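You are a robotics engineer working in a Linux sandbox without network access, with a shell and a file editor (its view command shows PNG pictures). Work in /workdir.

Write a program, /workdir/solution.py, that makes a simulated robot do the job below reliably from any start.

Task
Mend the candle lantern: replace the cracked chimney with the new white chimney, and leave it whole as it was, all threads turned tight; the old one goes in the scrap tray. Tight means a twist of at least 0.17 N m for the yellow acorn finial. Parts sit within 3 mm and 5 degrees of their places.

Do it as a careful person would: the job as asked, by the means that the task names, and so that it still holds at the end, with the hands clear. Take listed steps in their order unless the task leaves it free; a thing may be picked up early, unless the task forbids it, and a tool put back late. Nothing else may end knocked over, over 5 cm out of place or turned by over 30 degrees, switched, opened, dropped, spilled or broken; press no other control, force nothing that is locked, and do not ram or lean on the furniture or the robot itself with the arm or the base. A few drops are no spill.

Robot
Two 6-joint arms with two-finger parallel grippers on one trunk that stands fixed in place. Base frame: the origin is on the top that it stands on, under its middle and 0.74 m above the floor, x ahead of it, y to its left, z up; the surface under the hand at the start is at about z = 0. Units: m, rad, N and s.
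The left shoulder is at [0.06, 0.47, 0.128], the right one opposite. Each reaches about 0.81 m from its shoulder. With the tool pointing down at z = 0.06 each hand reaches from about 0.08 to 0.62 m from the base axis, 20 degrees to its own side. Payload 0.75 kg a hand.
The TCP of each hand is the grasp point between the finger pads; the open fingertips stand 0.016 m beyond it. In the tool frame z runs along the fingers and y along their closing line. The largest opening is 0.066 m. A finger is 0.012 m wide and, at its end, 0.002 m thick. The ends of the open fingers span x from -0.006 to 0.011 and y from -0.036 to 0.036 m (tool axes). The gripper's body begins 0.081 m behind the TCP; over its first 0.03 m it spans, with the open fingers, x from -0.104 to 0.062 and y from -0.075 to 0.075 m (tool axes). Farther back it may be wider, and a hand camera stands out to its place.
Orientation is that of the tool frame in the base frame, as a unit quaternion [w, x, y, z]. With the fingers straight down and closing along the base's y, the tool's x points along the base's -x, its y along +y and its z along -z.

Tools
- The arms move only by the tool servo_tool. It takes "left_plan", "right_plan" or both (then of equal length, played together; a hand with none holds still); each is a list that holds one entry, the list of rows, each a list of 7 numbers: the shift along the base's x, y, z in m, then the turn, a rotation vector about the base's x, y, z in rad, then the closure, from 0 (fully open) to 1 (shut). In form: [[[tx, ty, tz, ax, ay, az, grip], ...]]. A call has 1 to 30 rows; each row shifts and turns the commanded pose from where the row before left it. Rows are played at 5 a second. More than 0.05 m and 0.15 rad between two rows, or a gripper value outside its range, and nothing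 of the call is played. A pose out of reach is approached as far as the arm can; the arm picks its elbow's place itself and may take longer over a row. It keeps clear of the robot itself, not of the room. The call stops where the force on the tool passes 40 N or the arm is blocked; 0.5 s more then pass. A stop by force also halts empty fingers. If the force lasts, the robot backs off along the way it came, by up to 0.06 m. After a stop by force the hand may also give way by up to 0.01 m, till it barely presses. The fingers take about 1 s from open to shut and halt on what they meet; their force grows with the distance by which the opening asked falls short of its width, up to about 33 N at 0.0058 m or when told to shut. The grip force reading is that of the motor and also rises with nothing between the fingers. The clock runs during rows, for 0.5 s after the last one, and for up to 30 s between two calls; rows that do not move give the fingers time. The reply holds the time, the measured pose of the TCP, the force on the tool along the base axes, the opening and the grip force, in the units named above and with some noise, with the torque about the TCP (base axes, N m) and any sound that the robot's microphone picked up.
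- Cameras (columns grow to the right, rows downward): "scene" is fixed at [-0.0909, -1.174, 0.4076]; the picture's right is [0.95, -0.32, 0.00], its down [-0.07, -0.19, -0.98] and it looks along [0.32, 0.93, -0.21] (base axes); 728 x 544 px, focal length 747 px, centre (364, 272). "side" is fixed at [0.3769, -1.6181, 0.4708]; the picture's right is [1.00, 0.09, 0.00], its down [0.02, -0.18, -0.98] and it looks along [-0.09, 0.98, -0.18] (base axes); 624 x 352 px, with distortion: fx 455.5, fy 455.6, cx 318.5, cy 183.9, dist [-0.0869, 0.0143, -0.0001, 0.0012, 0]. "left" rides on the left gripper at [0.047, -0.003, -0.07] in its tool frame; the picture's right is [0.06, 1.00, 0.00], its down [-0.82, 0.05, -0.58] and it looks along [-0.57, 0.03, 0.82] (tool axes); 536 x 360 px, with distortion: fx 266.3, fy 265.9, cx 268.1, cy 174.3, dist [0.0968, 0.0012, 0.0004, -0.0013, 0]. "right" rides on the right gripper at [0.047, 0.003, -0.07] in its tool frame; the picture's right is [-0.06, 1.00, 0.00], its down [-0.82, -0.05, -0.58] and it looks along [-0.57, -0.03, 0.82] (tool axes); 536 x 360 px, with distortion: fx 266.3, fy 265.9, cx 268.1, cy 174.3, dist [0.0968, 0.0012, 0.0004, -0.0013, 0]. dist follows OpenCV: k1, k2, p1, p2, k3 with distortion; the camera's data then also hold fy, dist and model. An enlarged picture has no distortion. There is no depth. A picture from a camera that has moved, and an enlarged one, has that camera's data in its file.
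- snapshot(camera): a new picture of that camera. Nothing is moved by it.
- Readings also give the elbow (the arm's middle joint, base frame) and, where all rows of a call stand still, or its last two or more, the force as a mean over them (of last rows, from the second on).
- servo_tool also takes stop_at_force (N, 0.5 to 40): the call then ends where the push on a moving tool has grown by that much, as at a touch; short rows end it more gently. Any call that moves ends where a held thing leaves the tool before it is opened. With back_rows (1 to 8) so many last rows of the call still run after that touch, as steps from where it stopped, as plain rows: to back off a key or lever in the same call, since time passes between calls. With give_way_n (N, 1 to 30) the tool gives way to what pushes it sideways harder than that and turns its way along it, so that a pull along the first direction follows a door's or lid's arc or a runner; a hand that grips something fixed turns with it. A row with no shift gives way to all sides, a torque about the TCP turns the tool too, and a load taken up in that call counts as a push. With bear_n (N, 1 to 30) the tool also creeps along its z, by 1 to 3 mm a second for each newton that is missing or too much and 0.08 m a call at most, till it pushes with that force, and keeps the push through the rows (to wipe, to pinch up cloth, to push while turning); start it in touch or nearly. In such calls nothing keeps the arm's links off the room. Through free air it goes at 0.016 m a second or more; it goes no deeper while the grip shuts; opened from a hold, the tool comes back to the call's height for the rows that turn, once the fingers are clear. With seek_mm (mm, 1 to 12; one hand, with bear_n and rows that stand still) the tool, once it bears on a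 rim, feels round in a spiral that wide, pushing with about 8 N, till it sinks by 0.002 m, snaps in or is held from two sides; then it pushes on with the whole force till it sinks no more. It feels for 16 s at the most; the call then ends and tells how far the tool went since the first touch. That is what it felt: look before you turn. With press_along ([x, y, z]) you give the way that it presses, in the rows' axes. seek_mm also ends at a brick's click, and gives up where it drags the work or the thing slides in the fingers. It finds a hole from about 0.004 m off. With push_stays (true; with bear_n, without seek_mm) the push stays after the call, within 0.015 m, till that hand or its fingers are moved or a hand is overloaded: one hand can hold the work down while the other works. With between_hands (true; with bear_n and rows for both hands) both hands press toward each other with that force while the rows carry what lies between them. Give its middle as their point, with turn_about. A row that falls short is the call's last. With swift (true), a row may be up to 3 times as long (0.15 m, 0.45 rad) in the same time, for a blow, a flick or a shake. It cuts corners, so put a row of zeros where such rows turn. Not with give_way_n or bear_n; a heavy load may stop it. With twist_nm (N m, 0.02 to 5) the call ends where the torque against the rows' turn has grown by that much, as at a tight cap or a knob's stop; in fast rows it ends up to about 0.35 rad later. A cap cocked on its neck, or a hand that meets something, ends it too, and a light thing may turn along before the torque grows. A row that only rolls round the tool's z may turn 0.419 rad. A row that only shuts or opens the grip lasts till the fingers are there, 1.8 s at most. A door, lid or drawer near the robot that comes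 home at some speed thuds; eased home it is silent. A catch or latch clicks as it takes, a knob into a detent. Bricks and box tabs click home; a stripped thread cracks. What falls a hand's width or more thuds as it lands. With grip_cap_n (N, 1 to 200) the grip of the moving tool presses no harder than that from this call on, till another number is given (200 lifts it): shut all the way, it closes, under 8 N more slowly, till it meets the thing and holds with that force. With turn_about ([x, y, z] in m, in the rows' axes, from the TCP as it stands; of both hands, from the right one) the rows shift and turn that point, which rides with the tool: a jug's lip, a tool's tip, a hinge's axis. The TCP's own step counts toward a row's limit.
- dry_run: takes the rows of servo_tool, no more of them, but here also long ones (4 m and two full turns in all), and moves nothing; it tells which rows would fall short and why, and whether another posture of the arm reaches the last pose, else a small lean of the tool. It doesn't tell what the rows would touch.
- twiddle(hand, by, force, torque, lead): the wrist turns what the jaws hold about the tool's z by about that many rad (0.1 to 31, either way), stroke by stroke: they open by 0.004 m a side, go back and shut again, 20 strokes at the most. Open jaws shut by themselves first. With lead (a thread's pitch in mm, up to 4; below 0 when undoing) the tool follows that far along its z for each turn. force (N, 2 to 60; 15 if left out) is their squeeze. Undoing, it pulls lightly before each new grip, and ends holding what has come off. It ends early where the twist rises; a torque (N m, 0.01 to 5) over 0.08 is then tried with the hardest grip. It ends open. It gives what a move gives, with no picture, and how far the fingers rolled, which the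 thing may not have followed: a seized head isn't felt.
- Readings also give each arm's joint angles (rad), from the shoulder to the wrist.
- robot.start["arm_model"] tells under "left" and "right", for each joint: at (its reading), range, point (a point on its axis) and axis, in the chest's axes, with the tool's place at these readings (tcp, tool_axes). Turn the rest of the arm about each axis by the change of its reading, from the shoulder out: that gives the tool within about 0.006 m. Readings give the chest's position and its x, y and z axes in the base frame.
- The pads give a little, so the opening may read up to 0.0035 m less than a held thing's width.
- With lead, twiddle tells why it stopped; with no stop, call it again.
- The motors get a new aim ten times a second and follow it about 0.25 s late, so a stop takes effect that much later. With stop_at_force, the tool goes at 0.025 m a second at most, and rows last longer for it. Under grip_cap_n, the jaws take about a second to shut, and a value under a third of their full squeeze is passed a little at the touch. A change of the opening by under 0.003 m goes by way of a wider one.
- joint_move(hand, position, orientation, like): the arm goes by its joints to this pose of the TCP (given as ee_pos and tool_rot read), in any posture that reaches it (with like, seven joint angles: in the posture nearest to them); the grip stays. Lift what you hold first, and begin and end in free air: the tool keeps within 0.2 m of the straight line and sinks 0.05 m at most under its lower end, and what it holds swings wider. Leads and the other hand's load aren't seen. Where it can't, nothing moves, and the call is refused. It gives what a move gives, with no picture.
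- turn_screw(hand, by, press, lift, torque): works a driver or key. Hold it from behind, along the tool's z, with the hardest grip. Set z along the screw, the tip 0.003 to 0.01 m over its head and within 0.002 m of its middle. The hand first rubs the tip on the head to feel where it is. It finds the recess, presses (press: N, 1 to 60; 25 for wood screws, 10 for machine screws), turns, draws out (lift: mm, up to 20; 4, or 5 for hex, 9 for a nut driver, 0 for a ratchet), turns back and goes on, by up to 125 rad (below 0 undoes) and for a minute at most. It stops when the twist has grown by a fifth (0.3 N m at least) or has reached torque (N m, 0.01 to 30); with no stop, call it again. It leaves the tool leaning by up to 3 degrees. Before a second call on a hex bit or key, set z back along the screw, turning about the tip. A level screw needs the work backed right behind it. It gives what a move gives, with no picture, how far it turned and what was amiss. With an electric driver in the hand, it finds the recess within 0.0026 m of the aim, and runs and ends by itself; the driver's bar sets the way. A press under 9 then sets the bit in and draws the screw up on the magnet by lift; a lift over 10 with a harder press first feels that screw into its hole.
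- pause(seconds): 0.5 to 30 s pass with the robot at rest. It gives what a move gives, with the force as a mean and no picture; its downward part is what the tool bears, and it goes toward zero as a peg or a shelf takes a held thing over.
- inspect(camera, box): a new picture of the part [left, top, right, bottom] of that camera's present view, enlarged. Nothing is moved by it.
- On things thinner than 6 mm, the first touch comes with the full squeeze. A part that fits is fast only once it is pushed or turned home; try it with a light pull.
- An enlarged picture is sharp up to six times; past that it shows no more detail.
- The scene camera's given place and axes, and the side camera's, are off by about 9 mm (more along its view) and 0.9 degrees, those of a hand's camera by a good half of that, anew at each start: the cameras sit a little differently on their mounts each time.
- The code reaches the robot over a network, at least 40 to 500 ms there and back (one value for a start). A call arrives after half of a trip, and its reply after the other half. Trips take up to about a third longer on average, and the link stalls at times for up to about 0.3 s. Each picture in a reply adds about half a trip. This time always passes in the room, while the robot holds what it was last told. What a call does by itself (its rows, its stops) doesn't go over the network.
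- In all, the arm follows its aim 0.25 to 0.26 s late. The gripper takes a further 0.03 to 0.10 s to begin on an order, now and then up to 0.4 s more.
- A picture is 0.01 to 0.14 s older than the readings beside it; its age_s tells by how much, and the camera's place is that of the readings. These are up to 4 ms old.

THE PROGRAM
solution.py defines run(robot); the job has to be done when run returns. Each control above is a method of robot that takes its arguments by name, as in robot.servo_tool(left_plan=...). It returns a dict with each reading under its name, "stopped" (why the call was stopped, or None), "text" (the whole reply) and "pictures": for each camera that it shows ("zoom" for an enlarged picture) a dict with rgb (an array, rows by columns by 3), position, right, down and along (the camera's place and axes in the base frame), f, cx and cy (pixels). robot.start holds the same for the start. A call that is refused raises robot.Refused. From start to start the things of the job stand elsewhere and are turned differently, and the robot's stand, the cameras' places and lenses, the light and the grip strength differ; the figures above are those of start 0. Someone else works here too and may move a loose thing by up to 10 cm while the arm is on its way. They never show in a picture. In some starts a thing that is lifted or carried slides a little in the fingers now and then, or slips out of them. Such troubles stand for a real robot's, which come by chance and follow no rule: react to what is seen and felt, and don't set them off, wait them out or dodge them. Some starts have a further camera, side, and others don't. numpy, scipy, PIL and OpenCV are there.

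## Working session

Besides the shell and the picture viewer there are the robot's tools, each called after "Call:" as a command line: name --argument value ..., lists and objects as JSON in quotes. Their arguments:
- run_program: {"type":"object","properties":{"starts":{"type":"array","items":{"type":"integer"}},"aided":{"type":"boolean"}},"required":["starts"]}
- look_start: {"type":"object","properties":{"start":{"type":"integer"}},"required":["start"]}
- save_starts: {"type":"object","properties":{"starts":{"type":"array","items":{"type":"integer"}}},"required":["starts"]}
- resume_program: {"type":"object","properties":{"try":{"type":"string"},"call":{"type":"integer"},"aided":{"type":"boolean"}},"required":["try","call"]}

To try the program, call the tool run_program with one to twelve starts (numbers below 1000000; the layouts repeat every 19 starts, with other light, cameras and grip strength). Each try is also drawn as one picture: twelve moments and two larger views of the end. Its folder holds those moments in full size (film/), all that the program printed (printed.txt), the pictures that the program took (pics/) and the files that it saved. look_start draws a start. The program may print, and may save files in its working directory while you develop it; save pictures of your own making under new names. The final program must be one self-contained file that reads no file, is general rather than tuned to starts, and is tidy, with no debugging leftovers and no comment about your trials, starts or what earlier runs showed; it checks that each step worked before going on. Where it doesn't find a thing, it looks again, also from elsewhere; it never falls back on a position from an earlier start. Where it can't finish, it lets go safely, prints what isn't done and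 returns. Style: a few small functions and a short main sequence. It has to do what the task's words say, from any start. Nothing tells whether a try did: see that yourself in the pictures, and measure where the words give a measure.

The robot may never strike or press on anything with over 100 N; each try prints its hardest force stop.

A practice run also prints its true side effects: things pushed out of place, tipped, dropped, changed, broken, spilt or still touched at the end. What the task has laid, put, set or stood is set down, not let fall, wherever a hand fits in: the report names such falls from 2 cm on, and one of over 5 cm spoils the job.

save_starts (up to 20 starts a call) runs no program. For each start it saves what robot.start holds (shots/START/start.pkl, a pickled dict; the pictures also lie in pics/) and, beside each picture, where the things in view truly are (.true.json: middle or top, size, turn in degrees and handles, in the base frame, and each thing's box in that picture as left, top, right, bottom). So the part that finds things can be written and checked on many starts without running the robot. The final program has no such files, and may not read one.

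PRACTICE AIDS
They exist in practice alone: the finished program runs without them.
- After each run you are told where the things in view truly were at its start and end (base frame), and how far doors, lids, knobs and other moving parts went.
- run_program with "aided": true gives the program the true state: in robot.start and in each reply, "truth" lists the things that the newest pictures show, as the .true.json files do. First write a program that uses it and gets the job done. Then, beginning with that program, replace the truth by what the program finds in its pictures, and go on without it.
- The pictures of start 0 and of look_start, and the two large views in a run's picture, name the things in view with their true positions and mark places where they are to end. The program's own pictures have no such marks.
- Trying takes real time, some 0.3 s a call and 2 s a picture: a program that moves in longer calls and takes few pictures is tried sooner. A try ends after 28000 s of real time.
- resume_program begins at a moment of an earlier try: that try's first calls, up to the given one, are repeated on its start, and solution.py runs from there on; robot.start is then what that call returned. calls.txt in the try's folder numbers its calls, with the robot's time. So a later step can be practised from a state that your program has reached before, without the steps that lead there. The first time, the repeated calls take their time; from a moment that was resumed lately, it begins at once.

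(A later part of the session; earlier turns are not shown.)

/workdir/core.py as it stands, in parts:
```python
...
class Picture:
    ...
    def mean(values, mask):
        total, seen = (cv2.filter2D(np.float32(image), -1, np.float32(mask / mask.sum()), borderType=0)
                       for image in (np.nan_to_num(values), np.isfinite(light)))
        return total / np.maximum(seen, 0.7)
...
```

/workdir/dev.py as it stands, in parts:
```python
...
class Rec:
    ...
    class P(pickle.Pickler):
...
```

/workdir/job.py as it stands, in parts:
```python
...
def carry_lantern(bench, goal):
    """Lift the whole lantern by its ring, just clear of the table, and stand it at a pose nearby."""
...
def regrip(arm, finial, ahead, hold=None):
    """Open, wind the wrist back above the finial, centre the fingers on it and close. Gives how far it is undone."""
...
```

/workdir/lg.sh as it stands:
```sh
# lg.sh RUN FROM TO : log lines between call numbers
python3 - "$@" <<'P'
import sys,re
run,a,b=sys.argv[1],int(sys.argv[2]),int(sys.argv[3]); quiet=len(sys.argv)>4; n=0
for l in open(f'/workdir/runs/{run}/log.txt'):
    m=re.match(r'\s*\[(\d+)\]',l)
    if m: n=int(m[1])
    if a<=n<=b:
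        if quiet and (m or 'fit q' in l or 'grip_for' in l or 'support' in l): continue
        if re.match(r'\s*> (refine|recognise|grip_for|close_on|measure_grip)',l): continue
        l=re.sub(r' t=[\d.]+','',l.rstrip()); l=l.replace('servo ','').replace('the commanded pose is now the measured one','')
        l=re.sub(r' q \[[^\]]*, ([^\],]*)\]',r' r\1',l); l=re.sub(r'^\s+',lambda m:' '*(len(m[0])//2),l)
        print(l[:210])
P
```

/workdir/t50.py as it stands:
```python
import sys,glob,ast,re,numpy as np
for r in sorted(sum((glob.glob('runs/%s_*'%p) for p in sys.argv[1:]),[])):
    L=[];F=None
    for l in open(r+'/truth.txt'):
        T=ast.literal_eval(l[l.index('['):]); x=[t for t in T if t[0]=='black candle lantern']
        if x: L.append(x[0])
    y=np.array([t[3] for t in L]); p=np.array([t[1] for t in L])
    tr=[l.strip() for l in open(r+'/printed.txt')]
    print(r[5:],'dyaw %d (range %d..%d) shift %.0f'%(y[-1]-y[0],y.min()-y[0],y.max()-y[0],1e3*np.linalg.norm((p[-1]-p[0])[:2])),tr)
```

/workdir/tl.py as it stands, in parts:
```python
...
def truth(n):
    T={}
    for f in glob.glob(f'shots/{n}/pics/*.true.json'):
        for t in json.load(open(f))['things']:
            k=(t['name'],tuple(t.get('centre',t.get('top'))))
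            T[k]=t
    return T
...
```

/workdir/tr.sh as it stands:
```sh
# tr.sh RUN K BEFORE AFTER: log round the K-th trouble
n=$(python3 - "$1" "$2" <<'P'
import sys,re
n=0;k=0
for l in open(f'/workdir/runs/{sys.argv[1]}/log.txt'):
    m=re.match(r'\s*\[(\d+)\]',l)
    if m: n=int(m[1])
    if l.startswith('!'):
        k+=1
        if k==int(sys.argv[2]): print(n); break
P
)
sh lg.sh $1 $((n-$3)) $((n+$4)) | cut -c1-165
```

```bash
cd /workdir; python3 t50.py 044 | cut -c1-60; cat t45.py; python3 t45.py 044
```

```text
044_start76 dyaw -11 (range -11..4) shift 49 ['screw_on: the
044_start77 dyaw 0 (range -41..4) shift 2 []
044_start78 dyaw -16 (range -16..1) shift 21 ['screw_on: the
044_start79 dyaw -19 (range -19..3) shift 24 ['screw_on: the
044_start80 dyaw -8 (range -8..2) shift 14 []
044_start81 dyaw -11 (range -11..3) shift 18 ['screw_on: the
044_start82 dyaw -7 (range -7..4) shift 9 []
044_start83 dyaw -16 (range -16..3) shift 12 ['screw_on: a s
044_start84 dyaw -11 (range -11..5) shift 13 []
044_start85 dyaw 0 (range -7..4) shift 4 ['put_roof_on: the 
import re,glob,sys,numpy as np
np.set_printoptions(precision=1,suppress=True,sign=' ',floatmode='fixed')
P=lambda l: np.array(re.search(r' p \[([^\]]*)\]',l)[1].split(','),float)*1e3
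V=lambda s: np.array(s.split(),float)
for d in sorted(sum((glob.glob(f'runs/{p}*') for p in sys.argv[1:]),[])):
    L=open(d+'/log.txt').read()
    for m in re.finditer(r'intool p\[([^\]]*)\] tilt\[([^\]]*)\][^\n]*TRUE \[([^\]]*)\] z([\d.]+) tilt(\d+)[^\n]*\n *< sight_stud([^\n]*)\n *> first_turn[^\n]*\n(.*?)< descend +\[([^\]]*)\]\n(.*?)< first_turn (\w+)',L,re.S):
        calls=[l for l in m[7].split('\n') if re.match(r' *\[\d+\]',l)]; after=[l for l in m[9].split('\n') if re.match(r' *\[\d+\]',l)]
        p0=P(calls[-1]); goal=p0+V(m[8])-[0,0,11]; side=1 if ' l t=' in calls[-1] else -1
        rad=(p0[:2]-[60,470*side]); dist=np.linalg.norm(rad); rad/=dist; R=np.array([[*rad,0],[-rad[1],rad[0],0],[0,0,1]])
        F=float(re.search(r' F \[([^\]]*)\]',after[1])[1].split(',')[2])
        rolled='twist' in m[9]
        print(d[5:8],d[14:].ljust(2),calls[-1].split()[0],'lr'[side<0],'%3.0f'%dist,'grip',V(m[1]),'T'+m[5],'n%2d'%len(calls),'a',R@(P(after[0])-goal),'b',R@(P(after[1])-goal),'F%3.0f'%F,'roll',R@(P(after[2])-goal) if rolled else '-',m[10],'pull' if 'comes_off' in m[9] else '')
044 76 [572] l 508 grip [  0.9  -0.1 -18.9] T0 n 9 a [-0.2  0.7  7.7] b [-0.7  0.8  7.8] F  5 roll - False pull
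044 76 [633] l 508 grip [  0.5  -0.2 -20.1] T0 n10 a [ 0.3 -0.1  9.1] b [ 0.6  2.6  7.9] F  6 roll - False pull
044 76 [690] l 509 grip [ -0.8  -0.2 -19.6] T1 n 6 a [-0.4  0.1  7.5] b [-0.1  0.2  7.3] F 12 roll [-0.1  0.1  5.8] True 
044 77 [579] l 521 grip [  0.9   0.2 -20.6] T1 n 6 a [ 0.4 -0.7  7.7] b [ 0.3 -0.6  7.7] F  8 roll [-0.6  1.7  6.9] True pull
044 77 [849] l 429 grip [ -0.6   0.0 -25.0] T2 n 8 a [-0.1  0.4  9.0] b [-0.1  0.4  8.7] F 13 roll [ 0.1  0.4  7.0] True 
044 77 [1110] l 436 grip [ -0.8   0.2 -21.7] T1 n 9 a [ 0.7 -0.3  7.6] b [ 0.7 -0.3  7.5] F 14 roll [ 0.6 -0.2  6.2] True 
044 78 [592] l 513 grip [  0.6  -0.2 -22.0] T1 n26 a [-0.3 -0.4  9.9] b [-0.1 -0.5  9.7] F 14 roll [-1.3 -1.4  9.3] False pull
044 78 [654] l 515 grip [ -1.0  -0.2 -18.9] T0 n 9 a [-0.3 -0.1  7.0] b [-0.5 -0.2  7.0] F  5 roll [-2.0  1.0  6.0] True pull
044 78 [946] l 436 grip [ -1.0  -0.1 -20.5] T0 n14 a [-0.1  0.1  8.6] b [-0.1  0.0  6.9] F 12 roll [-0.9 -0.3  5.6] True 
044 78 [1199] r 463 grip [  0.4  -0.1 -22.0] T1 n 8 a [ 0.3  0.0  9.4] b [-0.0  0.1  7.2] F  4 roll [-1.5  0.5  6.1] True 
044 79 [580] l 520 grip [ -0.5   0.3 -19.9] T1 n18 a [ 0.1  1.4  6.8] b [ 0.0  1.4  6.8] F  9 roll - False pull
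044 79 [638] l 520 grip [ -1.1   0.2 -18.9] T1 n 5 a [ 0.5  0.8  6.5] b [ 0.4  0.9  6.5] F  5 roll - False pull
044 79 [717] l 520 grip [ -0.5   0.3 -19.1] T1 n26 a [-0.2  0.8  7.0] b [-0.2  0.7  7.0] F  5 roll [-1.4 -0.2  6.8] True pull
044 79 [981] l 438 grip [  0.6   0.3 -20.4] T1 n 4 a [-0.3  0.6  8.7] b [-0.7  0.5  7.0] F 12 roll [ 0.9  2.2  5.7] True pull
044 79 [1334] r 461 grip [ -1.1   0.0 -19.7] T1 n 8 a [-0.4  0.7  6.5] b [-0.4  0.7  6.5] F  9 roll [ 0.1  0.3  5.0] True 
044 80 [536] r 475 grip [  0.3   0.0 -19.3] T0 n 5 a [-0.9 -0.1  7.3] b [-0.9 -0.2  7.2] F 10 roll [-1.3 -1.1  5.8] True 
044 80 [737] l 468 grip [ -0.8   0.0 -21.6] T1 n 4 a [-0.2 -0.3  7.0] b [-0.2 -0.4  6.9] F  9 roll [-0.7  0.1  5.6] True 
044 80 [998] r 377 grip [ -0.3   0.1 -20.8] T0 n 8 a [-0.5 -0.2  6.8] b [-0.5 -0.2  6.8] F 14 roll [-0.5 -0.2  5.6] True 
044 81 [570] l 467 grip [ -0.7  -0.2 -20.6] T0 n 8 a [-0.5  0.9  7.2] b [-0.5  0.9  7.1] F 10 roll - False pull
044 81 [637] l 467 grip [ -0.6  -0.2 -20.8] T1 n16 a [ 0.2  0.5  8.6] b [ 0.6  0.7  7.3] F 10 roll - False pull
044 81 [696] l 468 grip [ -0.3  -0.2 -19.7] T1 n 8 a [-0.6  0.8  7.4] b [-0.6  1.0  7.1] F 10 roll - False pull
044 81 [753] l 469 grip [  0.8  -0.1 -19.4] T0 n 5 a [ 0.2  1.2  7.1] b [ 0.1  1.2  7.0] F  9 roll - False pull
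044 81 [808] l 468 grip [ -1.2  -0.2 -20.9] T1 n 4 a [ 0.3  0.7  6.9] b [ 0.3  0.7  6.9] F 10 roll [ 0.1  0.5  6.0] True 
044 81 [1067] l 377 grip [  0.4  -0.1 -19.9] T0 n 5 a [ 0.2  0.2  7.5] b [ 0.2  0.2  7.4] F 11 roll [ 1.2  1.1  6.1] True 
044 81 [1309] l 475 grip [  0.5  -0.1 -20.1] T0 n 9 a [-0.1  0.0  7.7] b [-0.1  0.0  7.6] F 12 roll [ 1.1 -1.1  6.2] True 
044 82 [546] r 488 grip [  0.3  -0.2 -18.6] T0 n 4 a [ 0.0 -0.1  7.1] b [-0.1 -0.1  7.1] F  8 roll [-0.4 -0.3  6.1] True 
044 82 [814] l 425 grip [ -0.3  -0.0 -21.7] T0 n12 a [-0.7  0.2  6.9] b [-0.7  0.2  6.7] F 14 roll [-0.2  0.6  5.3] True 
044 82 [1057] r 449 grip [  0.1   0.1 -20.9] T0 n13 a [-0.1  0.1  7.3] b [-0.1  0.2  7.2] F 13 roll [ 0.4  0.9  6.0] True 
044 83 [550] r 499 grip [  0.2   0.1 -18.1] T0 n16 a [-0.1  0.2  7.2] b [-0.2  0.1  7.2] F  9 roll [-1.2 -0.4  5.9] True 
044 83 [813] r 516 grip [  0.2   0.1 -19.8] T0 n 6 a [-0.3  0.0  7.3] b [-0.4 -0.0  7.3] F  7 roll [-0.7  0.9  6.0] True 
044 83 [1111] r 413 grip [  0.1   0.1 -20.0] T0 n 5 a [-0.0  0.5  6.5] b [-0.0  0.5  6.4] F 12 roll [ 0.2  1.0  4.9] True 
044 84 [578] l 501 grip [  0.4   0.2 -20.6] T1 n13 a [-0.4  0.9  7.1] b [-0.4  0.8  7.0] F 11 roll [-0.9  2.6  5.9] True 
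044 84 [842] l 407 grip [  0.4   0.2 -20.0] T1 n 8 a [-0.9 -0.2  7.1] b [-0.9 -0.2  7.1] F 14 roll [-0.1  0.5  5.6] True 
044 84 [1040] r 525 grip [ -0.6  -0.0 -19.9] T1 n 5 a [-0.1  0.5  7.2] b [-0.3  0.4  7.2] F  7 roll [-2.3 -1.0  6.1] True pull
044 85 [646] l 449 grip [  0.3   0.8 -18.6] T1 n25 a [ 0.1  1.1  7.2] b [ 0.1  1.1  7.2] F 16 roll - False pull
044 85 [702] l 446 grip [ -0.6   0.7 -20.8] T1 n 4 a [-0.2  0.7  7.3] b [-0.2  0.7  7.2] F 13 roll [-0.0  0.8  6.0] True 
044 85 [979] r 493 grip [  0.1   0.0 -18.9] T1 n19 a [-0.0  0.0  8.9] b [-0.1 -0.3  7.8] F  5 roll [-1.7  0.0  8.6] False pull
044 85 [1042] r 492 grip [  0.8  -0.1 -19.2] T0 n10 a [-0.7  0.6  8.1] b [-0.9  0.7  6.9] F  7 roll - False pull
044 85 [1099] r 490 grip [  0.0  -0.1 -20.5] T1 n 5 a [-0.4  0.2  6.8] b [-0.5  0.3  6.7] F 11 roll [-0.2  0.9  5.6] True 
044 85 [1368] r 494 grip [  0.4   0.0 -20.0] T1 n 8 a [ 0.2 -0.9  6.7] b [ 0.3 -0.8  6.7] F  5 roll - False pull
044 85 [1442] r 493 grip [ -0.7  -0.1 -19.3] T0 n22 a [-0.2 -0.2  6.7] b [-0.3 -0.3  6.7] F  6 roll [-1.5 -0.2  5.4] True 
```

```bash
cd /workdir && sh tr.sh 044_start76 3 22 3; grep -n "sight_stud" runs/044_start76/log.txt | cut -c1-150
```

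```text
    [921] l  p [0.1388, 0.0025, 0.2669] r0.012 F [-1.6, 11.6, -6.1] Tz -0.05 w 0.0657 0.1
    [922] joint l  p [0.139, 0.0011, 0.2675] r0.012 F [-2.2, 10.7, -6.7] Tz -0.05 w 0.0657 0.1
    [923] l  p [0.1406, -0.0023, 0.0559] r0.005 F [0.8, -0.3, 2.9] Tz -0.02 w 0.0657 0.1
    fit q=1.00 p[148.6   2.1   0.3] tilt[0. 0.] yaw-119.4 pic 924
     < refine  p[148.6   2.1   0.3] tilt[0. 0.] yaw-119.4 TRUE [0.144, 0.002] z0.0 tilt0 yaw-123.0
    [925] l  p [0.1409, -0.0019, 0.0543] r0.002 F [-0.6, 3.1, 1.2] Tz 0.0 w 0.0354 0.1
    [926] l  p [0.1415, -0.0001, 0.0529] r0.005 F [1.3, -8.7, -0.8] Tz 0.01 w 0.0354 0.2
   settle True 1 [ 0.1  0.3  2.2 -8.3 -1.8 -3.7]
    [927] l  p [0.1417, 0.0009, 0.0237] r0.003 F [-0.5, -1.3, 2.7] Tz -0.01 w 0.0354 0.2
    [928] l  p [0.1418, -0.0002, 0.0208] r0.002 F [-1.3, 5.9, 0.8] Tz -0.02 w 0.0354 0.1
   settle True 2 [-0.2  0.4  0.3 -0.3 -0.2 -1. ]
    [929] l  p [0.1419, -0.0008, 0.021] r0.002 F [-1.2, 7.4, 0.7] Tz -0.01 w 0.0237 33.2
    [930] l  p [0.1419, -0.0, 0.041] r0.002 F [0.8, -2.4, -4.4] Tz 0.01 w 0.0237 32.9
    [931] l  p [0.1417, 0.0002, 0.0961] r0.002 F [-0.4, -1.0, -4.7] Tz -0.01 w 0.0237 33.4
    [932] l  p [0.1418, -0.0002, 0.1529] r0.002 F [0.0, -2.6, -3.8] Tz -0.02 w 0.0237 33.0
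    [933] l  p [0.1418, 0.0008, 0.2135] r0.002 F [-2.1, 9.7, -4.4] Tz 0.03 w 0.0237 33.1
    [934] l  p [0.1422, -0.0002, 0.2664] r0.002 F [-1.5, 11.8, -6.2] Tz -0.03 w 0.0237 32.8
  > check_grip left n=934
    fit q=0.92 p[148.9   2.3 267. ] tilt[ 0.1 -0.5] yaw-119.4 pic 935
    fit q=0.92 p[148.9   2.2 267. ] tilt[ 0.1 -0.5] yaw-119.4 pic 935
    fit q=0.18 p[149.3   2.3 255. ] tilt[ 0.1 -0.5] yaw-119.4 pic 935
   < measure_grip  held p[148.9   2.4 246. ] tilt[ 0.1 -0.5] yaw-119.4 intool p[ -0.6  -0.2 -20.6] tilt[0. 0.] yaw-39.9 TRUE [0.144, 0.001] z0.245 tilt0 yaw-123.0
  > locate  left lantern n=935
    [936] l  p [0.2855, 0.1311, 0.2639] r0.01 F [4.2, -7.6, 3.7] Tz -0.02 w 0.0237 33.2
    [937] joint l  p [0.2855, 0.1312, 0.2631] r0.01 F [5.4, -7.0, 3.3] Tz -0.01 w 0.0237 33.4
    fit q=0.73 p[329.1  96.7  -0.2] tilt[-0. -0.] yaw-94.4 pic 938
   < recognise True p[329.1  96.7  -0.2] tilt[-0. -0.] yaw-94.4 TRUE [0.326, 0.092] z0.0 tilt0 yaw-110.0
    [939] l  p [0.2983, 0.1479, 0.2642] r0.003 F [2.2, -3.9, -0.2] Tz 0.0 w 0.0237 33.0
    [940] joint l  p [0.2983, 0.1479, 0.2644] r0.003 F [2.3, -3.8, 0.0] Tz 0.0 w 0.0237 32.7
    [941] l  p [0.2983, 0.1474, 0.2067] r0.003 F [5.3, -8.2, 2.7] Tz -0.02 w 0.0237 33.0
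    [942] l  p [0.2972, 0.1483, 0.2065] r2.901 F [1.2, -1.2, -1.9] Tz -0.03 w 0.0237 33.5
  > sight_stud left [302.3 152.6 161.1] 1.9812 n=942
    [943] l  p [0.2908, 0.1651, 0.2028] r2.887 F [5.7, -7.2, 2.1] Tz 0.02 w 0.0237 32.6
   settle True 1 [-0.4  0.2 -0.2  2.1 -0.4  7.7]
   > check_grip left n=943
    fit q=0.82 p[295.7 168.9 203.5] tilt[0.  0.1] yaw73.2 pic 944
    fit q=0.82 p[295.7 168.9 203.5] tilt[0.  0.1] yaw73.2 pic 944
    fit q=0.63 p[294.8 171.4 197.1] tilt[0.  0.1] yaw73.2 pic 944
    < measure_grip  held p[295.7 168.9 182.5] tilt[0.  0.1] yaw73.2 intool p[ -0.6  -0.3 -20.4] tilt[ 0. -0.] yaw-39.9 TRUE [0.292, 0.165] z0.182 tilt0 yaw69.0
  ! sight_stud TROUBLE a stud is not to be seen
 ! start_thread TROUBLE a stud is not to be seen
! screw_on TROUBLE a stud is not to be seen
> clear_hands  n=945
    [946] l  p [0.2906, 0.1653, 0.267] r2.887 F [-4.1, 5.2, -3.3] Tz 0.03 w 0.0237 32.2
 > park  left n=946
  > set_down left p[160. -36.   0.] tilt[ 0. -0.] yaw-118.7 n=946
1127:    > sight_stud left [380.5  80.2 160.6] 2.0173 t=1223.7 n=560
1136:    < sight_stud [381.7  78.5 160.6]
1244:    > sight_stud left [381.5  79.7 160.6] 2.0181 t=1349.5 n=620
1253:    < sight_stud [383.1  78.9 160.6]
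1362:    > sight_stud left [385.6  81.2 160.6] 2.0263 t=1475.7 n=681
1371:    < sight_stud [387.6  79.5 160.6]
1709:    > sight_stud left [302.3 152.6 161.1] 1.9812 t=1909.3 n=942
1718:    ! sight_stud TROUBLE a stud is not to be seen
1805:    > sight_stud left [302.2 152.2 161.1] 1.9806 t=2012.9 n=991
1814:    ! sight_stud TROUBLE a stud is not to be seen
1902:    > sight_stud left [302.3 151.9 161.1] 1.9800 t=2116.7 n=1040
1911:    ! sight_stud TROUBLE a stud is not to be seen
1996:    > sight_stud left [303.2 152.6 161.1] 1.9830 t=2217.5 n=1087
2005:    ! sight_stud TROUBLE a stud is not to be seen
2092:    > sight_stud left [303.  152.3 161.1] 1.9822 t=2320.3 n=1135
2101:    ! sight_stud TROUBLE a stud is not to be seen
2186:    > sight_stud left [303.3 151.9 161.1] 1.9821 t=2420.8 n=1182
2195:    ! sight_stud TROUBLE a stud is not to be seen
2280:    > sight_stud left [302.1 151.9 161.1] 1.9798 t=2521.0 n=1229
2289:    ! sight_stud TROUBLE a stud is not to be seen
2344:    if not first_turn(bench, arm, finial, arm.turned(sight_stud(arm, place, facing) + aside, facing)):
2349:  File "solution.py", line 1147, in sight_stud
```

```bash
cd /workdir && cat > t51.py <<'P'
import sys,glob,ast,re,numpy as np
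# lantern yaw and efforts over the screw_on steps
for r in sorted(sum((glob.glob('runs/%s*'%p) for p in sys.argv[1:]),[])):
    Y={}
    for l in open(r+'/truth.txt'):
        T=ast.literal_eval(l[l.index('['):]); x=[t for t in T if t[0]=='black candle lantern']
        if x: Y[int(l.split()[0])]=x[0][3]
    ns=np.array(sorted(Y)); y0=Y[ns[0]]
    yaw=lambda n: int(Y[ns[min(np.searchsorted(ns,n),len(ns)-1)]]-y0)
    D=np.loadtxt(r+'/plays.txt'); P={int(d[0]):d for d in D}
    out=[]; t=None
    lines=open(r+'/log.txt').read().split('\n')
    for i,l in enumerate(lines):
        m=re.match(r'\s*> (screw_on|tighten|regrip|put_back|last_look|go_to_finial|start_thread).* n=(\d+)',l)
        if not m: continue
        n=int(m[2])
        if m[1]=='screw_on': out.append('\n   S%d'%yaw(n))
        if m[1]=='tighten': out.append('T')
        if m[1]=='regrip' and ' 0.0220 ' in l:
            k=i+1
            while '< regrip' not in lines[k] and '! regrip' not in lines[k]: k+=1
            cs=[]
            for l2 in lines[k+1:]:
                m2=re.match(r'\s*\[(\d+)\].* F \[[^,]*, [^,]*, ([^\]]*)\].* w ([\d.]+)',l2)
                if not m2 or float(m2[3])>0.03: break
                cs.append((int(m2[1]),float(m2[2])))
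            cs=cs[1:]; e=[np.mean([abs(P[c[0]][26]) for c in cs[j+1:j+5]]) for j in range(0,len(cs)-4,5)]
            out.append('[y%d F%.0f %s]'%(yaw(n),np.mean([c[1] for c in cs]),' '.join('%d'%(x*100) for x in e)))
        if m[1]=='put_back': out.append('\n   end %d'%yaw(n))
    print(r[5:],*out)
P
python3 t51.py 044 | grep -v "^   S-\?[0-9]* *$"
```

```text
044_start76 
   S4 T [y-1 F10 10 15 17 23 25 25 27 26 25 25 20 5 16 10] [y-7 F10 21 14 14 10 6 5 4 18 22 26 26 28 27 25] 
044_start77 
   S1 T [y-27 F11 22 23 26 27 23 20 5 10 9 12 13 19 14 2] [y-35 F10 9 4 3 16 19 26 27 23 21 23 6 9 10 17] 
   S-37 T [y-38 F10 10 4 1 4 13 15 18 19 22 24 24 26 21 4] [y-39 F10 25 22 21 18 15 14 6 3 9 16 16 21 25 22] 
   S-40 T [y-40 F10 14 17 20 20 15 12 12 7 1 10 19 23 28 30] 
   end -41
044_start78 
   S-5 T [y0 F8 2 12 16 18 20 22 24 26 26 25 22 20 19 15] [y-1 F7 23 18 18 15 9 1 4 15 21 26 29 26 26 26] 
   S-6 T [y-7 F12 9 15 16 14 19 25 28 26 28 29 27 17 12 15] [y-9 F11 19 11 11 6 5 7 18 23 29 28 30] 
   S-10 T [y-11 F9 8 0 3 10 13 17 18 15 22 27 28 28 27 24] [y-12 F9 26 22 29 25 27 25 13 11 13 17 21 15 18 16] 
   end -16
044_start79 
   S-4 T [y-9 F11 18 21 23 29 25 21 21 6 9 12 15 17 19 10] [y-12 F8 1 4 10 17 22 27 24 21 1 7 11 13 16 18] 
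   S-14 T [y-16 F11 14 20 22 27 28 24 25 7 14 13 17 18 21 13] [y-17 F10 3 8 17 21 25 28 28 24 14 9 13 15 22 20] 
   S-18 T [y-18 F11 10 14 17 17 24 25 27 30] 
   end -19
044_start80 
   S-2 T [y-3 F9 14 17 14 3 2 9 15 18 22 24 23 22 8 23] [y-4 F12 31] 
   S-4 T [y-5 F10 10 0 3 11 14 18 19 23 26 27 26 18 26 19] [y-6 F9 29 29 25 25 5 13 16 20 23 16 21 20 9 21] 
   S-7 T [y-7 F12 5 11 12 15 18 21 28 31] 
   end -8
044_start81 
   S3 T [y1 F10 12 11 2 3 8 15 17 17 23 25 23 24 24 20] [y-1 F11 27 27 26 24 23 5 9 9 13 20 19 20 8 25] 
   S-4 T [y-4 F11 11 14 17 20 25 25 29 29 23 25 15 6 10 15] [y-5 F10 14 11 8 7 7 15 22 29 29 27 30] 
   S-6 T [y-4 F11 15 13 8 1 2 10 15 19 21 23 23 27 26 15] [y-5 F8 29 26 29 25 25 22 18 7 12 12 16 20 19 3] 
   end -11
044_start82 
   S3 T [y4 F8 10 10 0 5 10 17 17 20 23 22 22 19 3 19] [y2 F7 25 22 18 14 14 9 3 2 12 20 22 25 27 22] 
   S-4 T [y-3 F11 13 16 19 23 25 27 27 26 23 7 13 13 16 20] [y-4 F10 12 9 4 6 16 20 27 28 31] 
   S-5 T [y-5 F10 14 20 19 17 15 5 2 4 10 11 20 12 24 20] [y-6 F12 15 25 29 28 29 30] 
   end -7
044_start83 
   S3 T [y3 F10 17 14 3 5 6 12 15 19 21 19 17 3 20 10] [y2 F9 20 22 8 13 11 9 14 17 7 25 24 26 26 29] 
   S-6 T [y-8 F10 16 17 20 24 25 23 25 24 23 6 18 25 15 17] [y-12 F9 16 12 8 3 7 15 21 27 30] 
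   S-12 T [y-13 F11 9 16 15 19 21 25 26 25 26 20 6 14 12 15] [y-15 F9 13 10 6 0 11 14 18 25 28 27 21 13 17 29] 
   end -16
044_start84 
   S5 T [y3 F11 1 5 10 11 13 19 20 24 25 23 22 21 2 8] [y0 F11 25 26 21 4 7 11 13 21 17 3 17 11 8 2] 
   S-2 T [y-2 F11 10 8 2 6 11 16 18 20 22 25 29 24 26 24] [y-3 F9 27 30] 
   S-3 T [y-6 F8 4 11 12 16 18 22 26 24 22 27 26 23 9 16] [y-8 F8 20 21 19 13 13 1 4 12 19 24 27 29 26 24] 
   end -11
044_start85 
   S2 T [y1 F10 11 15 15 21 22 24 25 27 24 17 4 12 11 12] [y-1 F9 10 5 3 1 7 17 22 22 25 25 24 22 2 13] 
   S-4 T [y-4 F8 2 5 12 13 15 18 18 17 13 10 26 6 13 15] [y-5 F8 15 14 1 5 7 14 17 18 19 19 3 14 12 7] 
   S-5 T [y-5 F12 15 18 23 19 16 3 5 11 16 19 6 24 21 20] [y-5 F11 13 19 27 28 28 23 22 3 8 10 14 20 23 3] 
   end -6
```

```bash
cd /workdir && sh lg.sh 044_start77 575 690 | grep -v "fit q" | cut -c1-190 | grep -n "twist\|regrip\|refine\|first_turn\|tighten\|comes_off"
```

```text
10:    [582] l {'twist_nm': 0.1} p [0.3796, 0.0592, 0.19] r-2.847 F [-1.4, 2.3, -4.8] Tz 0.04 w 0.0235 33.7
11:   > comes_off  left finial n=582
14:   < comes_off False
15:  < first_turn True
17: > regrip left finial 2.9000 n=585
22:  < refine  p[381.1  75.8 167. ] tilt[-0. -0.] yaw97.9 TRUE [0.388, 0.072] z0.166 tilt0 yaw98.0
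27: < regrip 0.0063
29:    [595] l {'twist_nm': 0.1} p [0.3854, 0.0616, 0.1897] r-2.84 F [-2.1, 3.5, -0.6] Tz 0.07 w 0.0234 33.4
30: > regrip left finial 2.9000 n=595
35:  < refine  p[383.1  74.8 165.8] tilt[-0. -0.] yaw126.5 TRUE [0.39, 0.071] z0.165 tilt0 yaw127.0
41: < regrip 0.0050
43:    [606] l {'twist_nm': 0.1} p [0.3834, 0.0616, 0.1883] r-2.838 F [4.9, -4.0, -0.4] Tz 0.02 w 0.0235 33.1
44: > regrip left finial 2.9000 n=606
49:  < refine  p[381.8  74.9 165.1] tilt[-0. -0.] yaw154.7 TRUE [0.389, 0.071] z0.164 tilt0 yaw157.0
53: < regrip 0.0043
55:    [615] l {'twist_nm': 0.1} p [0.3844, 0.0622, 0.1868] r-2.84 F [5.9, -6.7, 0.9] Tz -0.01 w 0.0232 32.7
56: > regrip left finial 2.9000 n=615
61:  < refine  p[382.9  75.6 163.5] tilt[-0. -0.] yaw-176.6 TRUE [0.389, 0.072] z0.163 tilt0 yaw-174.0
70: < regrip 0.0028
72:    [629] l {'twist_nm': 0.1} p [0.384, 0.0622, 0.1861] r-2.834 F [8.1, -8.8, 6.3] Tz 0.0 w 0.0234 32.5
73: > regrip left finial 2.9000 n=629
78:  < refine  p[381.7  76.4 162.3] tilt[-0. -0.] yaw-147.6 TRUE [0.388, 0.072] z0.162 tilt0 yaw-144.0
84: < regrip 0.0016
86:    [640] l {'twist_nm': 0.1} p [0.3836, 0.0629, 0.1885] r-0.024 F [-5.9, 8.1, -0.7] Tz 0.05 w 0.0235 33.3
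87:    [641] l {'twist_nm': 0.1} p [0.3847, 0.0626, 0.1878] r-2.826 F [1.5, -2.4, 3.8] Tz 0.04 w 0.0235 32.6
88: > regrip left finial 2.9000 n=641
93:  < refine  p[382.9  76.9 161. ] tilt[-0. -0.] yaw-118.8 TRUE [0.389, 0.073] z0.161 tilt0 yaw-113.0
98: < regrip 0.0003
100:    [651] l {'twist_nm': 0.1} p [0.3829, 0.0636, 0.1871] r-0.035 F [-2.8, 2.9, -0.5] Tz 0.05 w 0.0235 32.6
101:    [652] l {'twist_nm': 0.1} p [0.378, 0.0599, 0.1868] r-0.873 F [2.8, -3.5, 2.6] Tz -0.23 w 0.0235 32.8 STOP stopped in row 9 (left hand): the torque grew by the amount asked; 
103: > tighten  left finial [381.2  75.2 167.6] n=653
104:  > regrip left finial 1.0918 0.0220 n=653
109:   < refine  p[376.2  72.4 159.8] tilt[-0.  0.] yaw21.8 TRUE [0.383, 0.068] z0.16 tilt0 yaw31.0
113:  < regrip -0.0010
```

```bash
cd /workdir && cat > t52.py <<'P'
import sys,glob,ast,re,numpy as np
# per screw_on: undone before each stroke / lantern yaw at that time
for r in sorted(sum((glob.glob('runs/%s*'%p) for p in sys.argv[1:]),[])):
    Y={}
    for l in open(r+'/truth.txt'):
        T=ast.literal_eval(l[l.index('['):]); x=[t for t in T if t[0]=='black candle lantern']
        if x: Y[int(l.split()[0])]=x[0][3]
    ns=np.array(sorted(Y)); y0=Y[ns[0]]
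    yaw=lambda n: int(Y[ns[min(np.searchsorted(ns,n),len(ns)-1)]]-y0)
    out=[];on=False;n=0
    for l in open(r+'/log.txt'):
        if l.startswith('> screw_on'): on=True; out.append('\n  ') if out and out[-1]!='\n  ' else 0
        m=re.match(r'\s*> regrip.* n=(\d+)',l)
        if m: n=int(m[1])
        m=re.match(r'\s*< regrip (\S+)',l)
        if m and on: out.append('%.1f/y%d'%(float(m[1])*1e3,yaw(n)))
        if on and 'torque grew' in l: out.append('STOP'+re.search(r'row (\d+)',l)[1])
        if '> tighten' in l: out.append('T')
    print(r[5:],'\n  ',*out)
P
python3 t52.py 044
```

```text
044_start76 
   6.8/y3 5.7/y3 4.4/y4 3.2/y4 1.9/y4 1.2/y4 STOP5 T -0.4/y-1 -0.5/y-7 
  
044_start77 
   6.3/y4 5.0/y3 4.3/y3 2.8/y3 1.6/y3 0.3/y3 STOP9 T -1.0/y-27 -0.9/y-35 
   6.8/y-37 5.5/y-38 4.5/y-38 3.2/y-37 2.1/y-38 1.1/y-37 STOP4 T 0.7/y-38 0.5/y-39 
   6.5/y-40 5.5/y-39 4.2/y-40 3.2/y-39 2.0/y-40 0.6/y-40 STOP4 T -0.1/y-40
044_start78 
   6.6/y0 4.6/y0 3.8/y0 2.5/y0 1.4/y0 0.1/y0 STOP6 T -1.8/y0 -2.0/y-1 
   6.0/y-7 5.2/y-6 3.8/y-7 2.9/y-7 1.4/y-7 0.7/y-7 STOP4 T 0.8/y-7 1.0/y-9 
   5.9/y-11 5.0/y-11 4.2/y-11 2.7/y-12 1.8/y-11 0.5/y-11 STOP4 T -0.3/y-11 -0.3/y-12
044_start79 
   5.4/y0 5.1/y1 4.1/y-1 2.7/y0 1.8/y0 0.6/y-1 STOP6 T -1.0/y-9 -1.1/y-12 
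   6.4/y-15 5.4/y-15 4.7/y-16 3.2/y-15 2.1/y-16 0.8/y-16 STOP4 T 0.1/y-16 0.4/y-17 
   5.5/y-18 4.5/y-19 3.6/y-18 2.4/y-19 1.5/y-18 0.4/y-18 STOP4 T -0.4/y-18
044_start80 
   6.6/y-2 5.5/y-3 4.5/y-2 3.4/y-2 2.1/y-2 1.2/y-4 STOP4 T -0.5/y-3 -1.0/y-4 
   6.0/y-4 5.1/y-5 4.0/y-5 2.9/y-5 1.5/y-5 0.7/y-5 STOP4 T 0.4/y-5 0.0/y-6 
   6.3/y-7 5.1/y-7 4.4/y-7 2.9/y-7 2.0/y-7 0.9/y-7 STOP4 T 0.4/y-7
044_start81 
   6.2/y2 5.1/y2 4.1/y2 2.9/y1 1.7/y2 0.1/y1 STOP4 T -0.7/y1 -0.6/y-1 
   6.4/y-4 5.4/y-4 4.1/y-5 2.9/y-4 1.5/y-4 0.4/y-4 STOP30 T 0.3/y-4 -0.3/y-5 
   6.4/y-5 5.2/y-4 4.2/y-5 3.0/y-5 2.3/y-5 0.5/y-6 STOP4 T -0.2/y-4 -0.3/y-5
044_start82 
   6.8/y4 5.6/y4 4.1/y3 3.3/y4 2.1/y3 0.6/y3 STOP4 T -0.7/y4 -1.2/y2 
   6.0/y-4 4.8/y-4 3.7/y-4 2.5/y-5 1.4/y-2 0.4/y-3 STOP4 T 0.0/y-3 0.1/y-4 
   6.3/y-6 5.5/y-6 4.1/y-6 2.9/y-6 2.0/y-6 0.9/y-5 STOP4 T -0.1/y-5 -0.4/y-6
044_start83 
   6.8/y3 5.4/y3 4.3/y3 3.3/y3 2.3/y3 0.9/y2 STOP4 T -0.4/y3 -0.8/y2 
   6.2/y-7 5.1/y-7 4.5/y-6 3.1/y-7 2.0/y-7 0.6/y-7 STOP4 T -0.5/y-8 -0.7/y-12 
   5.8/y-12 4.8/y-13 3.5/y-12 2.4/y-13 1.4/y-12 0.2/y-13 STOP4 T -0.3/y-13 -0.6/y-15
044_start84 
   6.6/y5 5.1/y4 4.1/y5 2.8/y4 1.8/y4 0.6/y5 STOP4 T -0.2/y3 -0.6/y0 
   6.2/y-2 4.9/y-2 4.0/y-2 2.9/y-2 1.8/y-2 0.7/y-3 STOP4 T -0.0/y-2 0.1/y-3 
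   7.0/y-4 6.7/y-5 4.6/y-5 3.1/y-5 2.0/y-6 1.1/y-5 STOP4 T -0.0/y-6 -0.1/y-8
044_start85 
   6.4/y1 5.3/y1 4.4/y2 2.9/y0 2.0/y1 1.0/y1 STOP4 T 0.8/y1 0.1/y-1 
   6.2/y-4 5.6/y-4 4.1/y-4 2.9/y-5 1.8/y-5 0.2/y-3 STOP4 T -0.3/y-4 -0.5/y-5 
   6.5/y-5 5.2/y-6 4.1/y-5 3.1/y-7 1.9/y-6 0.8/y-7 STOP4 T -0.2/y-5 -0.4/y-5
```

```bash
cd /workdir && cat > t53.py <<'P'
import sys,glob,re,numpy as np,ast
R=[]
for r in sorted(glob.glob('runs/044_*')+glob.glob('runs/037_*')):
    L=open(r+'/log.txt').read().split('\n'); rows=[]
    for i,l in enumerate(L):
        if re.match(r'\s*> recognise .*lantern',l):
            j=i+1; qs=[]
            while '< recognise' not in L[j]:
                m=re.search(r'fit q=([\d.]+)',L[j]); qs+= [float(m[1])] if m else []; j+=1
            m=re.search(r'True .* yaw(\S+) TRUE .* yaw(\S+)',L[j])
            if m: rows.append((max(qs),(float(m[1])-float(m[2])+60)%120-60,len(qs)))
    rows=np.array(rows); rows[:,1]-=np.median(rows[:,1]); bad=abs(rows[:,1])>3
    print(r[5:],'good q min %.2f p20 %.2f med %.2f'%(rows[~bad,0].min(),np.percentile(rows[~bad,0],20),np.median(rows[~bad,0])),'bad',[(float(q),round(float(e))) for q,e,n in rows[bad]])
# external moves
from collections import Counter
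C=Counter()
for r in sorted(glob.glob('runs/0[234]*')):
    try: T=[(int(l.split()[0]),ast.literal_eval(l[l.index('['):])) for l in open(r+'/truth.txt')]
    except Exception: continue
    C['runs']+=1; log=open(r+'/log.txt').read()
    carry=[int(x) for x in re.findall(r'> carry_lantern.* n=(\d+)',log)]
    for name in('black candle lantern','scrap tray'):
        P=[(n,np.array(t[1][:2])) for n,ts in T for t in ts if t[0]==name]
        for (n0,a),(n1,b) in zip(P,P[1:]):
            if np.linalg.norm(a-b)>0.03 and not any(c<n1<c+70 for c in carry): print(r,name,n0,n1,a,b)
print(C)
P
python3 t53.py; sh tr.sh 044_start81 1 14 8
```

```text
037_start56 good q min 0.66 p20 0.70 med 0.74 bad []
037_start57 good q min 0.68 p20 0.72 med 0.79 bad []
037_start58 good q min 0.74 p20 0.75 med 0.77 bad []
037_start59 good q min 0.68 p20 0.72 med 0.76 bad []
037_start60 good q min 0.69 p20 0.74 med 0.78 bad []
037_start61 good q min 0.69 p20 0.70 med 0.76 bad []
037_start68 good q min 0.64 p20 0.72 med 0.75 bad []
037_start69 good q min 0.69 p20 0.71 med 0.79 bad []
037_start70 good q min 0.72 p20 0.75 med 0.77 bad []
037_start71 good q min 0.68 p20 0.72 med 0.77 bad []
044_start76 good q min 0.66 p20 0.76 med 0.81 bad [(0.73, 15), (0.71, 15), (0.72, 15), (0.74, 14), (0.71, 15), (0.73, 15), (0.73, 15)]
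044_start77 good q min 0.59 p20 0.72 med 0.76 bad []
044_start78 good q min 0.65 p20 0.72 med 0.77 bad []
044_start79 good q min 0.68 p20 0.73 med 0.76 bad [(0.69, 8), (0.67, 12), (0.64, 11), (0.65, 10)]
044_start80 good q min 0.64 p20 0.73 med 0.77 bad []
044_start81 good q min 0.65 p20 0.73 med 0.77 bad []
044_start82 good q min 0.63 p20 0.72 med 0.74 bad [(0.68, 6)]
044_start83 good q min 0.73 p20 0.75 med 0.80 bad [(0.63, 6), (0.63, 11), (0.66, 8)]
044_start84 good q min 0.62 p20 0.76 med 0.79 bad [(0.63, 7), (0.69, 4)]
044_start85 good q min 0.63 p20 0.69 med 0.75 bad []
runs/033_start45 black candle lantern 650 666 [ 0.379 -0.131] [ 0.411 -0.125]
runs/033_start50 black candle lantern 681 690 [ 0.193 -0.088] [ 0.171 -0.044]
Counter({'runs': 67})
    [513] r  p [0.1904, 0.0583, 0.3033] r-0.126 F [2.6, 9.6, 2.9] Tz -0.02 w 0.0294 0.2
    [514] r  p [0.2991, -0.4733, 0.3096] r0.079 F [-1.9, 0.1, -3.9] Tz -0.01 w 0.0294 0.0
    [515] r  p [0.2991, -0.4735, 0.3098] r0.079 F [-2.0, 1.0, -3.6] Tz -0.02 w 0.0294 0.0
    [516] joint r  p [0.2991, -0.4735, 0.3098] r0.079 F [-1.4, 1.0, -2.7] Tz 0.01 w 0.0294 0.0
  > pick  left finial n=516
   > locate  left finial n=516
    [517] l  p [0.1265, 0.2392, 0.2646] r0.024 F [-1.8, 3.4, -3.2] Tz -0.04 w 0.0659 0.0
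    [518] joint l  p [0.1265, 0.239, 0.2647] r0.024 F [-0.3, 0.5, -1.2] Tz -0.03 w 0.0659 0.0
    fit q=0.95 p[133.4 235.1  -0.8] tilt[-0.  0.] yaw-105.0 pic 519
    < recognise True p[133.4 235.1  -0.8] tilt[-0.  0.] yaw-105.0 TRUE [0.132, 0.232] z0.0 tilt0 yaw-116.0
   < grip_for p[ 0.  0. 21.] tilt[0. 0.] yaw-151.2
   > grasp left finial p[ 0.  0. 21.] tilt[0. 0.] yaw-151.2 n=519
    > hover left finial p[ 0.  0. 21.] tilt[0. 0.] yaw-151.2 n=519
    [520] l  p [0.1317, 0.2244, 0.0615] r0.03 F [-2.4, 10.5, 21.9] Tz 0.04 w 0.0659 0.1
    fit q=1.00 p[134.2 235.3   0.1] tilt[-0.  0.] yaw-101.4 pic 521
     < refine  p[134.2 235.3   0.1] tilt[-0.  0.] yaw-101.4 TRUE [0.132, 0.232] z0.0 tilt0 yaw-116.0
    [522] l  p [0.1316, 0.2238, 0.0612] r0.03 F [-3.1, 10.7, 22.7] Tz 0.0 w 0.0359 0.0
    [523] l  p [0.1315, 0.2264, 0.0605] r0.024 F [-0.5, 5.1, 26.7] Tz 0.02 w 0.0359 0.1
    [524] l  p [0.1312, 0.2264, 0.0604] r0.021 F [-1.1, 1.6, 31.5] Tz -0.06 w 0.0359 0.0
    [525] l  p [0.1316, 0.2264, 0.0602] r0.016 F [-1.2, 0.6, 37.5] Tz -0.04 w 0.0359 0.0
    [526] l  p [0.1327, 0.2247, 0.062] r0.012 F [-1.4, 2.0, 3.8] Tz -0.05 w 0.0359 0.1 STOP stopped in row 4 (left hand): the force on the tool passed its limit at 4
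    [527] joint l  p [0.1324, 0.2271, 0.0612] r0.012 F [-1.6, 5.0, 22.9] Tz 0.02 w 0.0359 0.0
    ! hover TROUBLE the left arm did not get through a move: stopped in row 4 (left hand): the force on the tool passed its limit at 44 N (the readings are from afte
   ! grasp TROUBLE the left arm did not get through a move: stopped in row 4 (left hand): the force on the tool passed its limit at 44 N (the readings are from after
  ! pick TROUBLE the left arm did not get through a move: stopped in row 4 (left hand): the force on the tool passed its limit at 44 N (the readings are from after t
 ! start_thread TROUBLE the left arm did not get through a move: stopped in row 4 (left hand): the force on the tool passed its limit at 44 N (the readings are from 
! screw_on TROUBLE the left arm did not get through a move: stopped in row 4 (left hand): the force on the tool passed its limit at 44 N (the readings are from after
> clear_hands  n=527
    [528] l  p [0.1278, 0.2411, 0.1113] r0.014 F [1.1, -1.4, -2.3] Tz -0.01 w 0.0359 0.1
    [529] l  p [0.1312, 0.2269, 0.1981] r0.01 F [0.0, -1.5, -3.9] Tz 0.0 w 0.0359 0.2
    [530] l  p [0.1316, 0.2284, 0.2656] r0.019 F [-1.9, 1.6, -4.1] Tz 0.02 w 0.0359 0.1
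> screw_on  finial n=530
 > start_thread  finial n=530
  > pick  left finial n=530
   > locate  left finial n=530
    [531] l  p [0.1315, 0.2283, 0.2657] r0.021 F [0.4, 3.1, -2.6] Tz -0.01 w 0.0659 0.0
    [532] l  p [0.1266, 0.2387, 0.2668] r0.024 F [2.1, -5.0, 2.3] Tz 0.01 w 0.0659 0.0
    [533] joint l  p [0.1265, 0.2388, 0.2668] r0.024 F [1.4, -2.9, 1.9] Tz 0.02 w 0.0659 0.0
    fit q=0.89 p[133.7 234.4  -0.5] tilt[-0.  0.] yaw-101.6 pic 534
    < recognise True p[133.7 234.4  -0.5] tilt[-0.  0.] yaw-101.6 TRUE [0.132, 0.232] z0.0 tilt0 yaw-116.0
   < grip_for p[ 0.  0. 21.] tilt[0. 0.] yaw-151.2
   > grasp left finial p[ 0.  0. 21.] tilt[0. 0.] yaw-151.2 n=534
    > hover left finial p[ 0.  0. 21.] tilt[0. 0.] yaw-151.2 n=534
    [535] l  p [0.1313, 0.229, 0.0579] r0.014 F [-1.7, 4.9, 10.6] Tz -0.03 w 0.0659 0.1
    fit q=1.00 p[134.1 235.1   0.1] tilt[-0. -0.] yaw-101.5 pic 536
     < refine  p[134.1 235.1   0.1] tilt[-0. -0.] yaw-101.5 TRUE [0.132, 0.232] z0.0 tilt0 yaw-116.0
```

```bash
cd /workdir && cat > t54.py <<'P'
import sys,glob,re,numpy as np
for r in sorted(glob.glob('runs/044_*')+glob.glob('runs/037_*')+glob.glob('runs/035_*')+glob.glob('runs/033_*')):
    lan=None; out=[]; seen=set()
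    for l in open(r+'/log.txt'):
        m=re.search(r'< recognise True p\[ *(\S+) +(\S+) .*',l)
        if re.match(r'\s*> recognise',l): what=l
        if m and 'lantern' in what: lan=np.array([float(m[1]),float(m[2])])
        m=re.match(r'\s*> set_down (\w+) p\[ *(\S+) +(\S+) .*yaw(\S+)',l)
        if m and len(out)<4:
            p=np.array([float(m[2]),float(m[3])]); sh=np.array([60,470 if m[1]=='left' else -470]); b=np.arctan2(*(p-sh)[::-1])
            a=np.degrees((np.arctan2(*(lan-p)[::-1])-b+np.pi)%(2*np.pi)-np.pi)
            out.append('%s(%d,%d) d%d a%d'%(m[1][0],*p,np.linalg.norm(p-lan),a))
    print(r[5:8],int(r.split('start')[1])%19,*out,sep=' | ')
P
python3 t54.py | sort -t'|' -k2 -n | awk -F'|' '!s[$2]++'
```

```text
037 | 0 | l(152,-44) d206 a116 | l(148,0) d190 a105 | l(136,40) d188 a93 | l(100,148) d225 a66
033 | 1 | l(132,248) d247 a27 | l(24,216) d317 a72 | l(8,172) d316 a82 | l(112,132) d201 a65
033 | 2 | l(168,232) d239 a-9 | l(208,276) d274 a-31 | r(112,-172) d210 a-24 | l(76,152) d216 a43
033 | 3 | l(160,236) d234 a-7 | l(164,192) d191 a-1 | r(320,-436) d453 a94 | r(92,-160) d212 a-32
037 | 4 | r(32,-196) d210 a-47 | l(124,164) d209 a2 | r(320,-444) d430 a104 | r(284,-328) d309 a79
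035 | 5 | l(0,136) d204 a78 | l(32,140) d178 a68 | l(32,208) d217 a53 | r(384,-368) d473 a97
035 | 6 | r(316,-412) d428 a95 | l(112,192) d211 a10 | r(324,-464) d478 a105 | r(68,-180) d211 a-32
033 | 7 | r(140,56) d308 a-117 | r(272,24) d196 a-120 | r(180,56) d278 a-120 | r(196,-52) d201 a-95
044 | 8 | l(112,164) d210 a47 | l(48,160) d267 a68 | r(84,-144) d285 a-42 | l(448,196) d212 a-103
033 | 9 | l(88,148) d209 a47 | l(112,208) d235 a27 | r(152,-164) d212 a-11 | l(440,176) d240 a-102
035 | 10 | l(128,116) d209 a56 | l(112,180) d255 a46 | r(320,-432) d469 a81 | l(452,208) d212 a-92
035 | 11 | r(64,-160) d211 a-37 | l(172,236) d232 a-19 | r(120,-192) d211 a-9 | l(64,180) d216 a35
033 | 12 | r(328,-468) d408 a110 | r(324,-208) d187 a95 | r(336,-512) d452 a118 | r(360,-28) d191 a141
035 | 13 | l(140,236) d239 a1 | l(104,184) d212 a27 | r(320,-432) d453 a93 | r(92,-152) d212 a-34
033 | 14 | r(124,-220) d202 a-29 | r(328,-472) d397 a99 | r(168,-248) d190 a-2 | r(472,-440) d421 a116
033 | 16 | r(192,-232) d211 a-33 | r(112,-156) d270 a-76 | r(152,-196) d231 a-56 | r(176,28) d258 a-116
035 | 17 | r(328,-472) d455 a98 | l(144,148) d211 a21 | r(332,-516) d497 a106 | r(92,-148) d216 a-48
037 | 18 | r(28,-208) d206 a-47 | r(320,-436) d413 a104 | r(176,-248) d196 a32 | l(336,60) d212 a-92
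```

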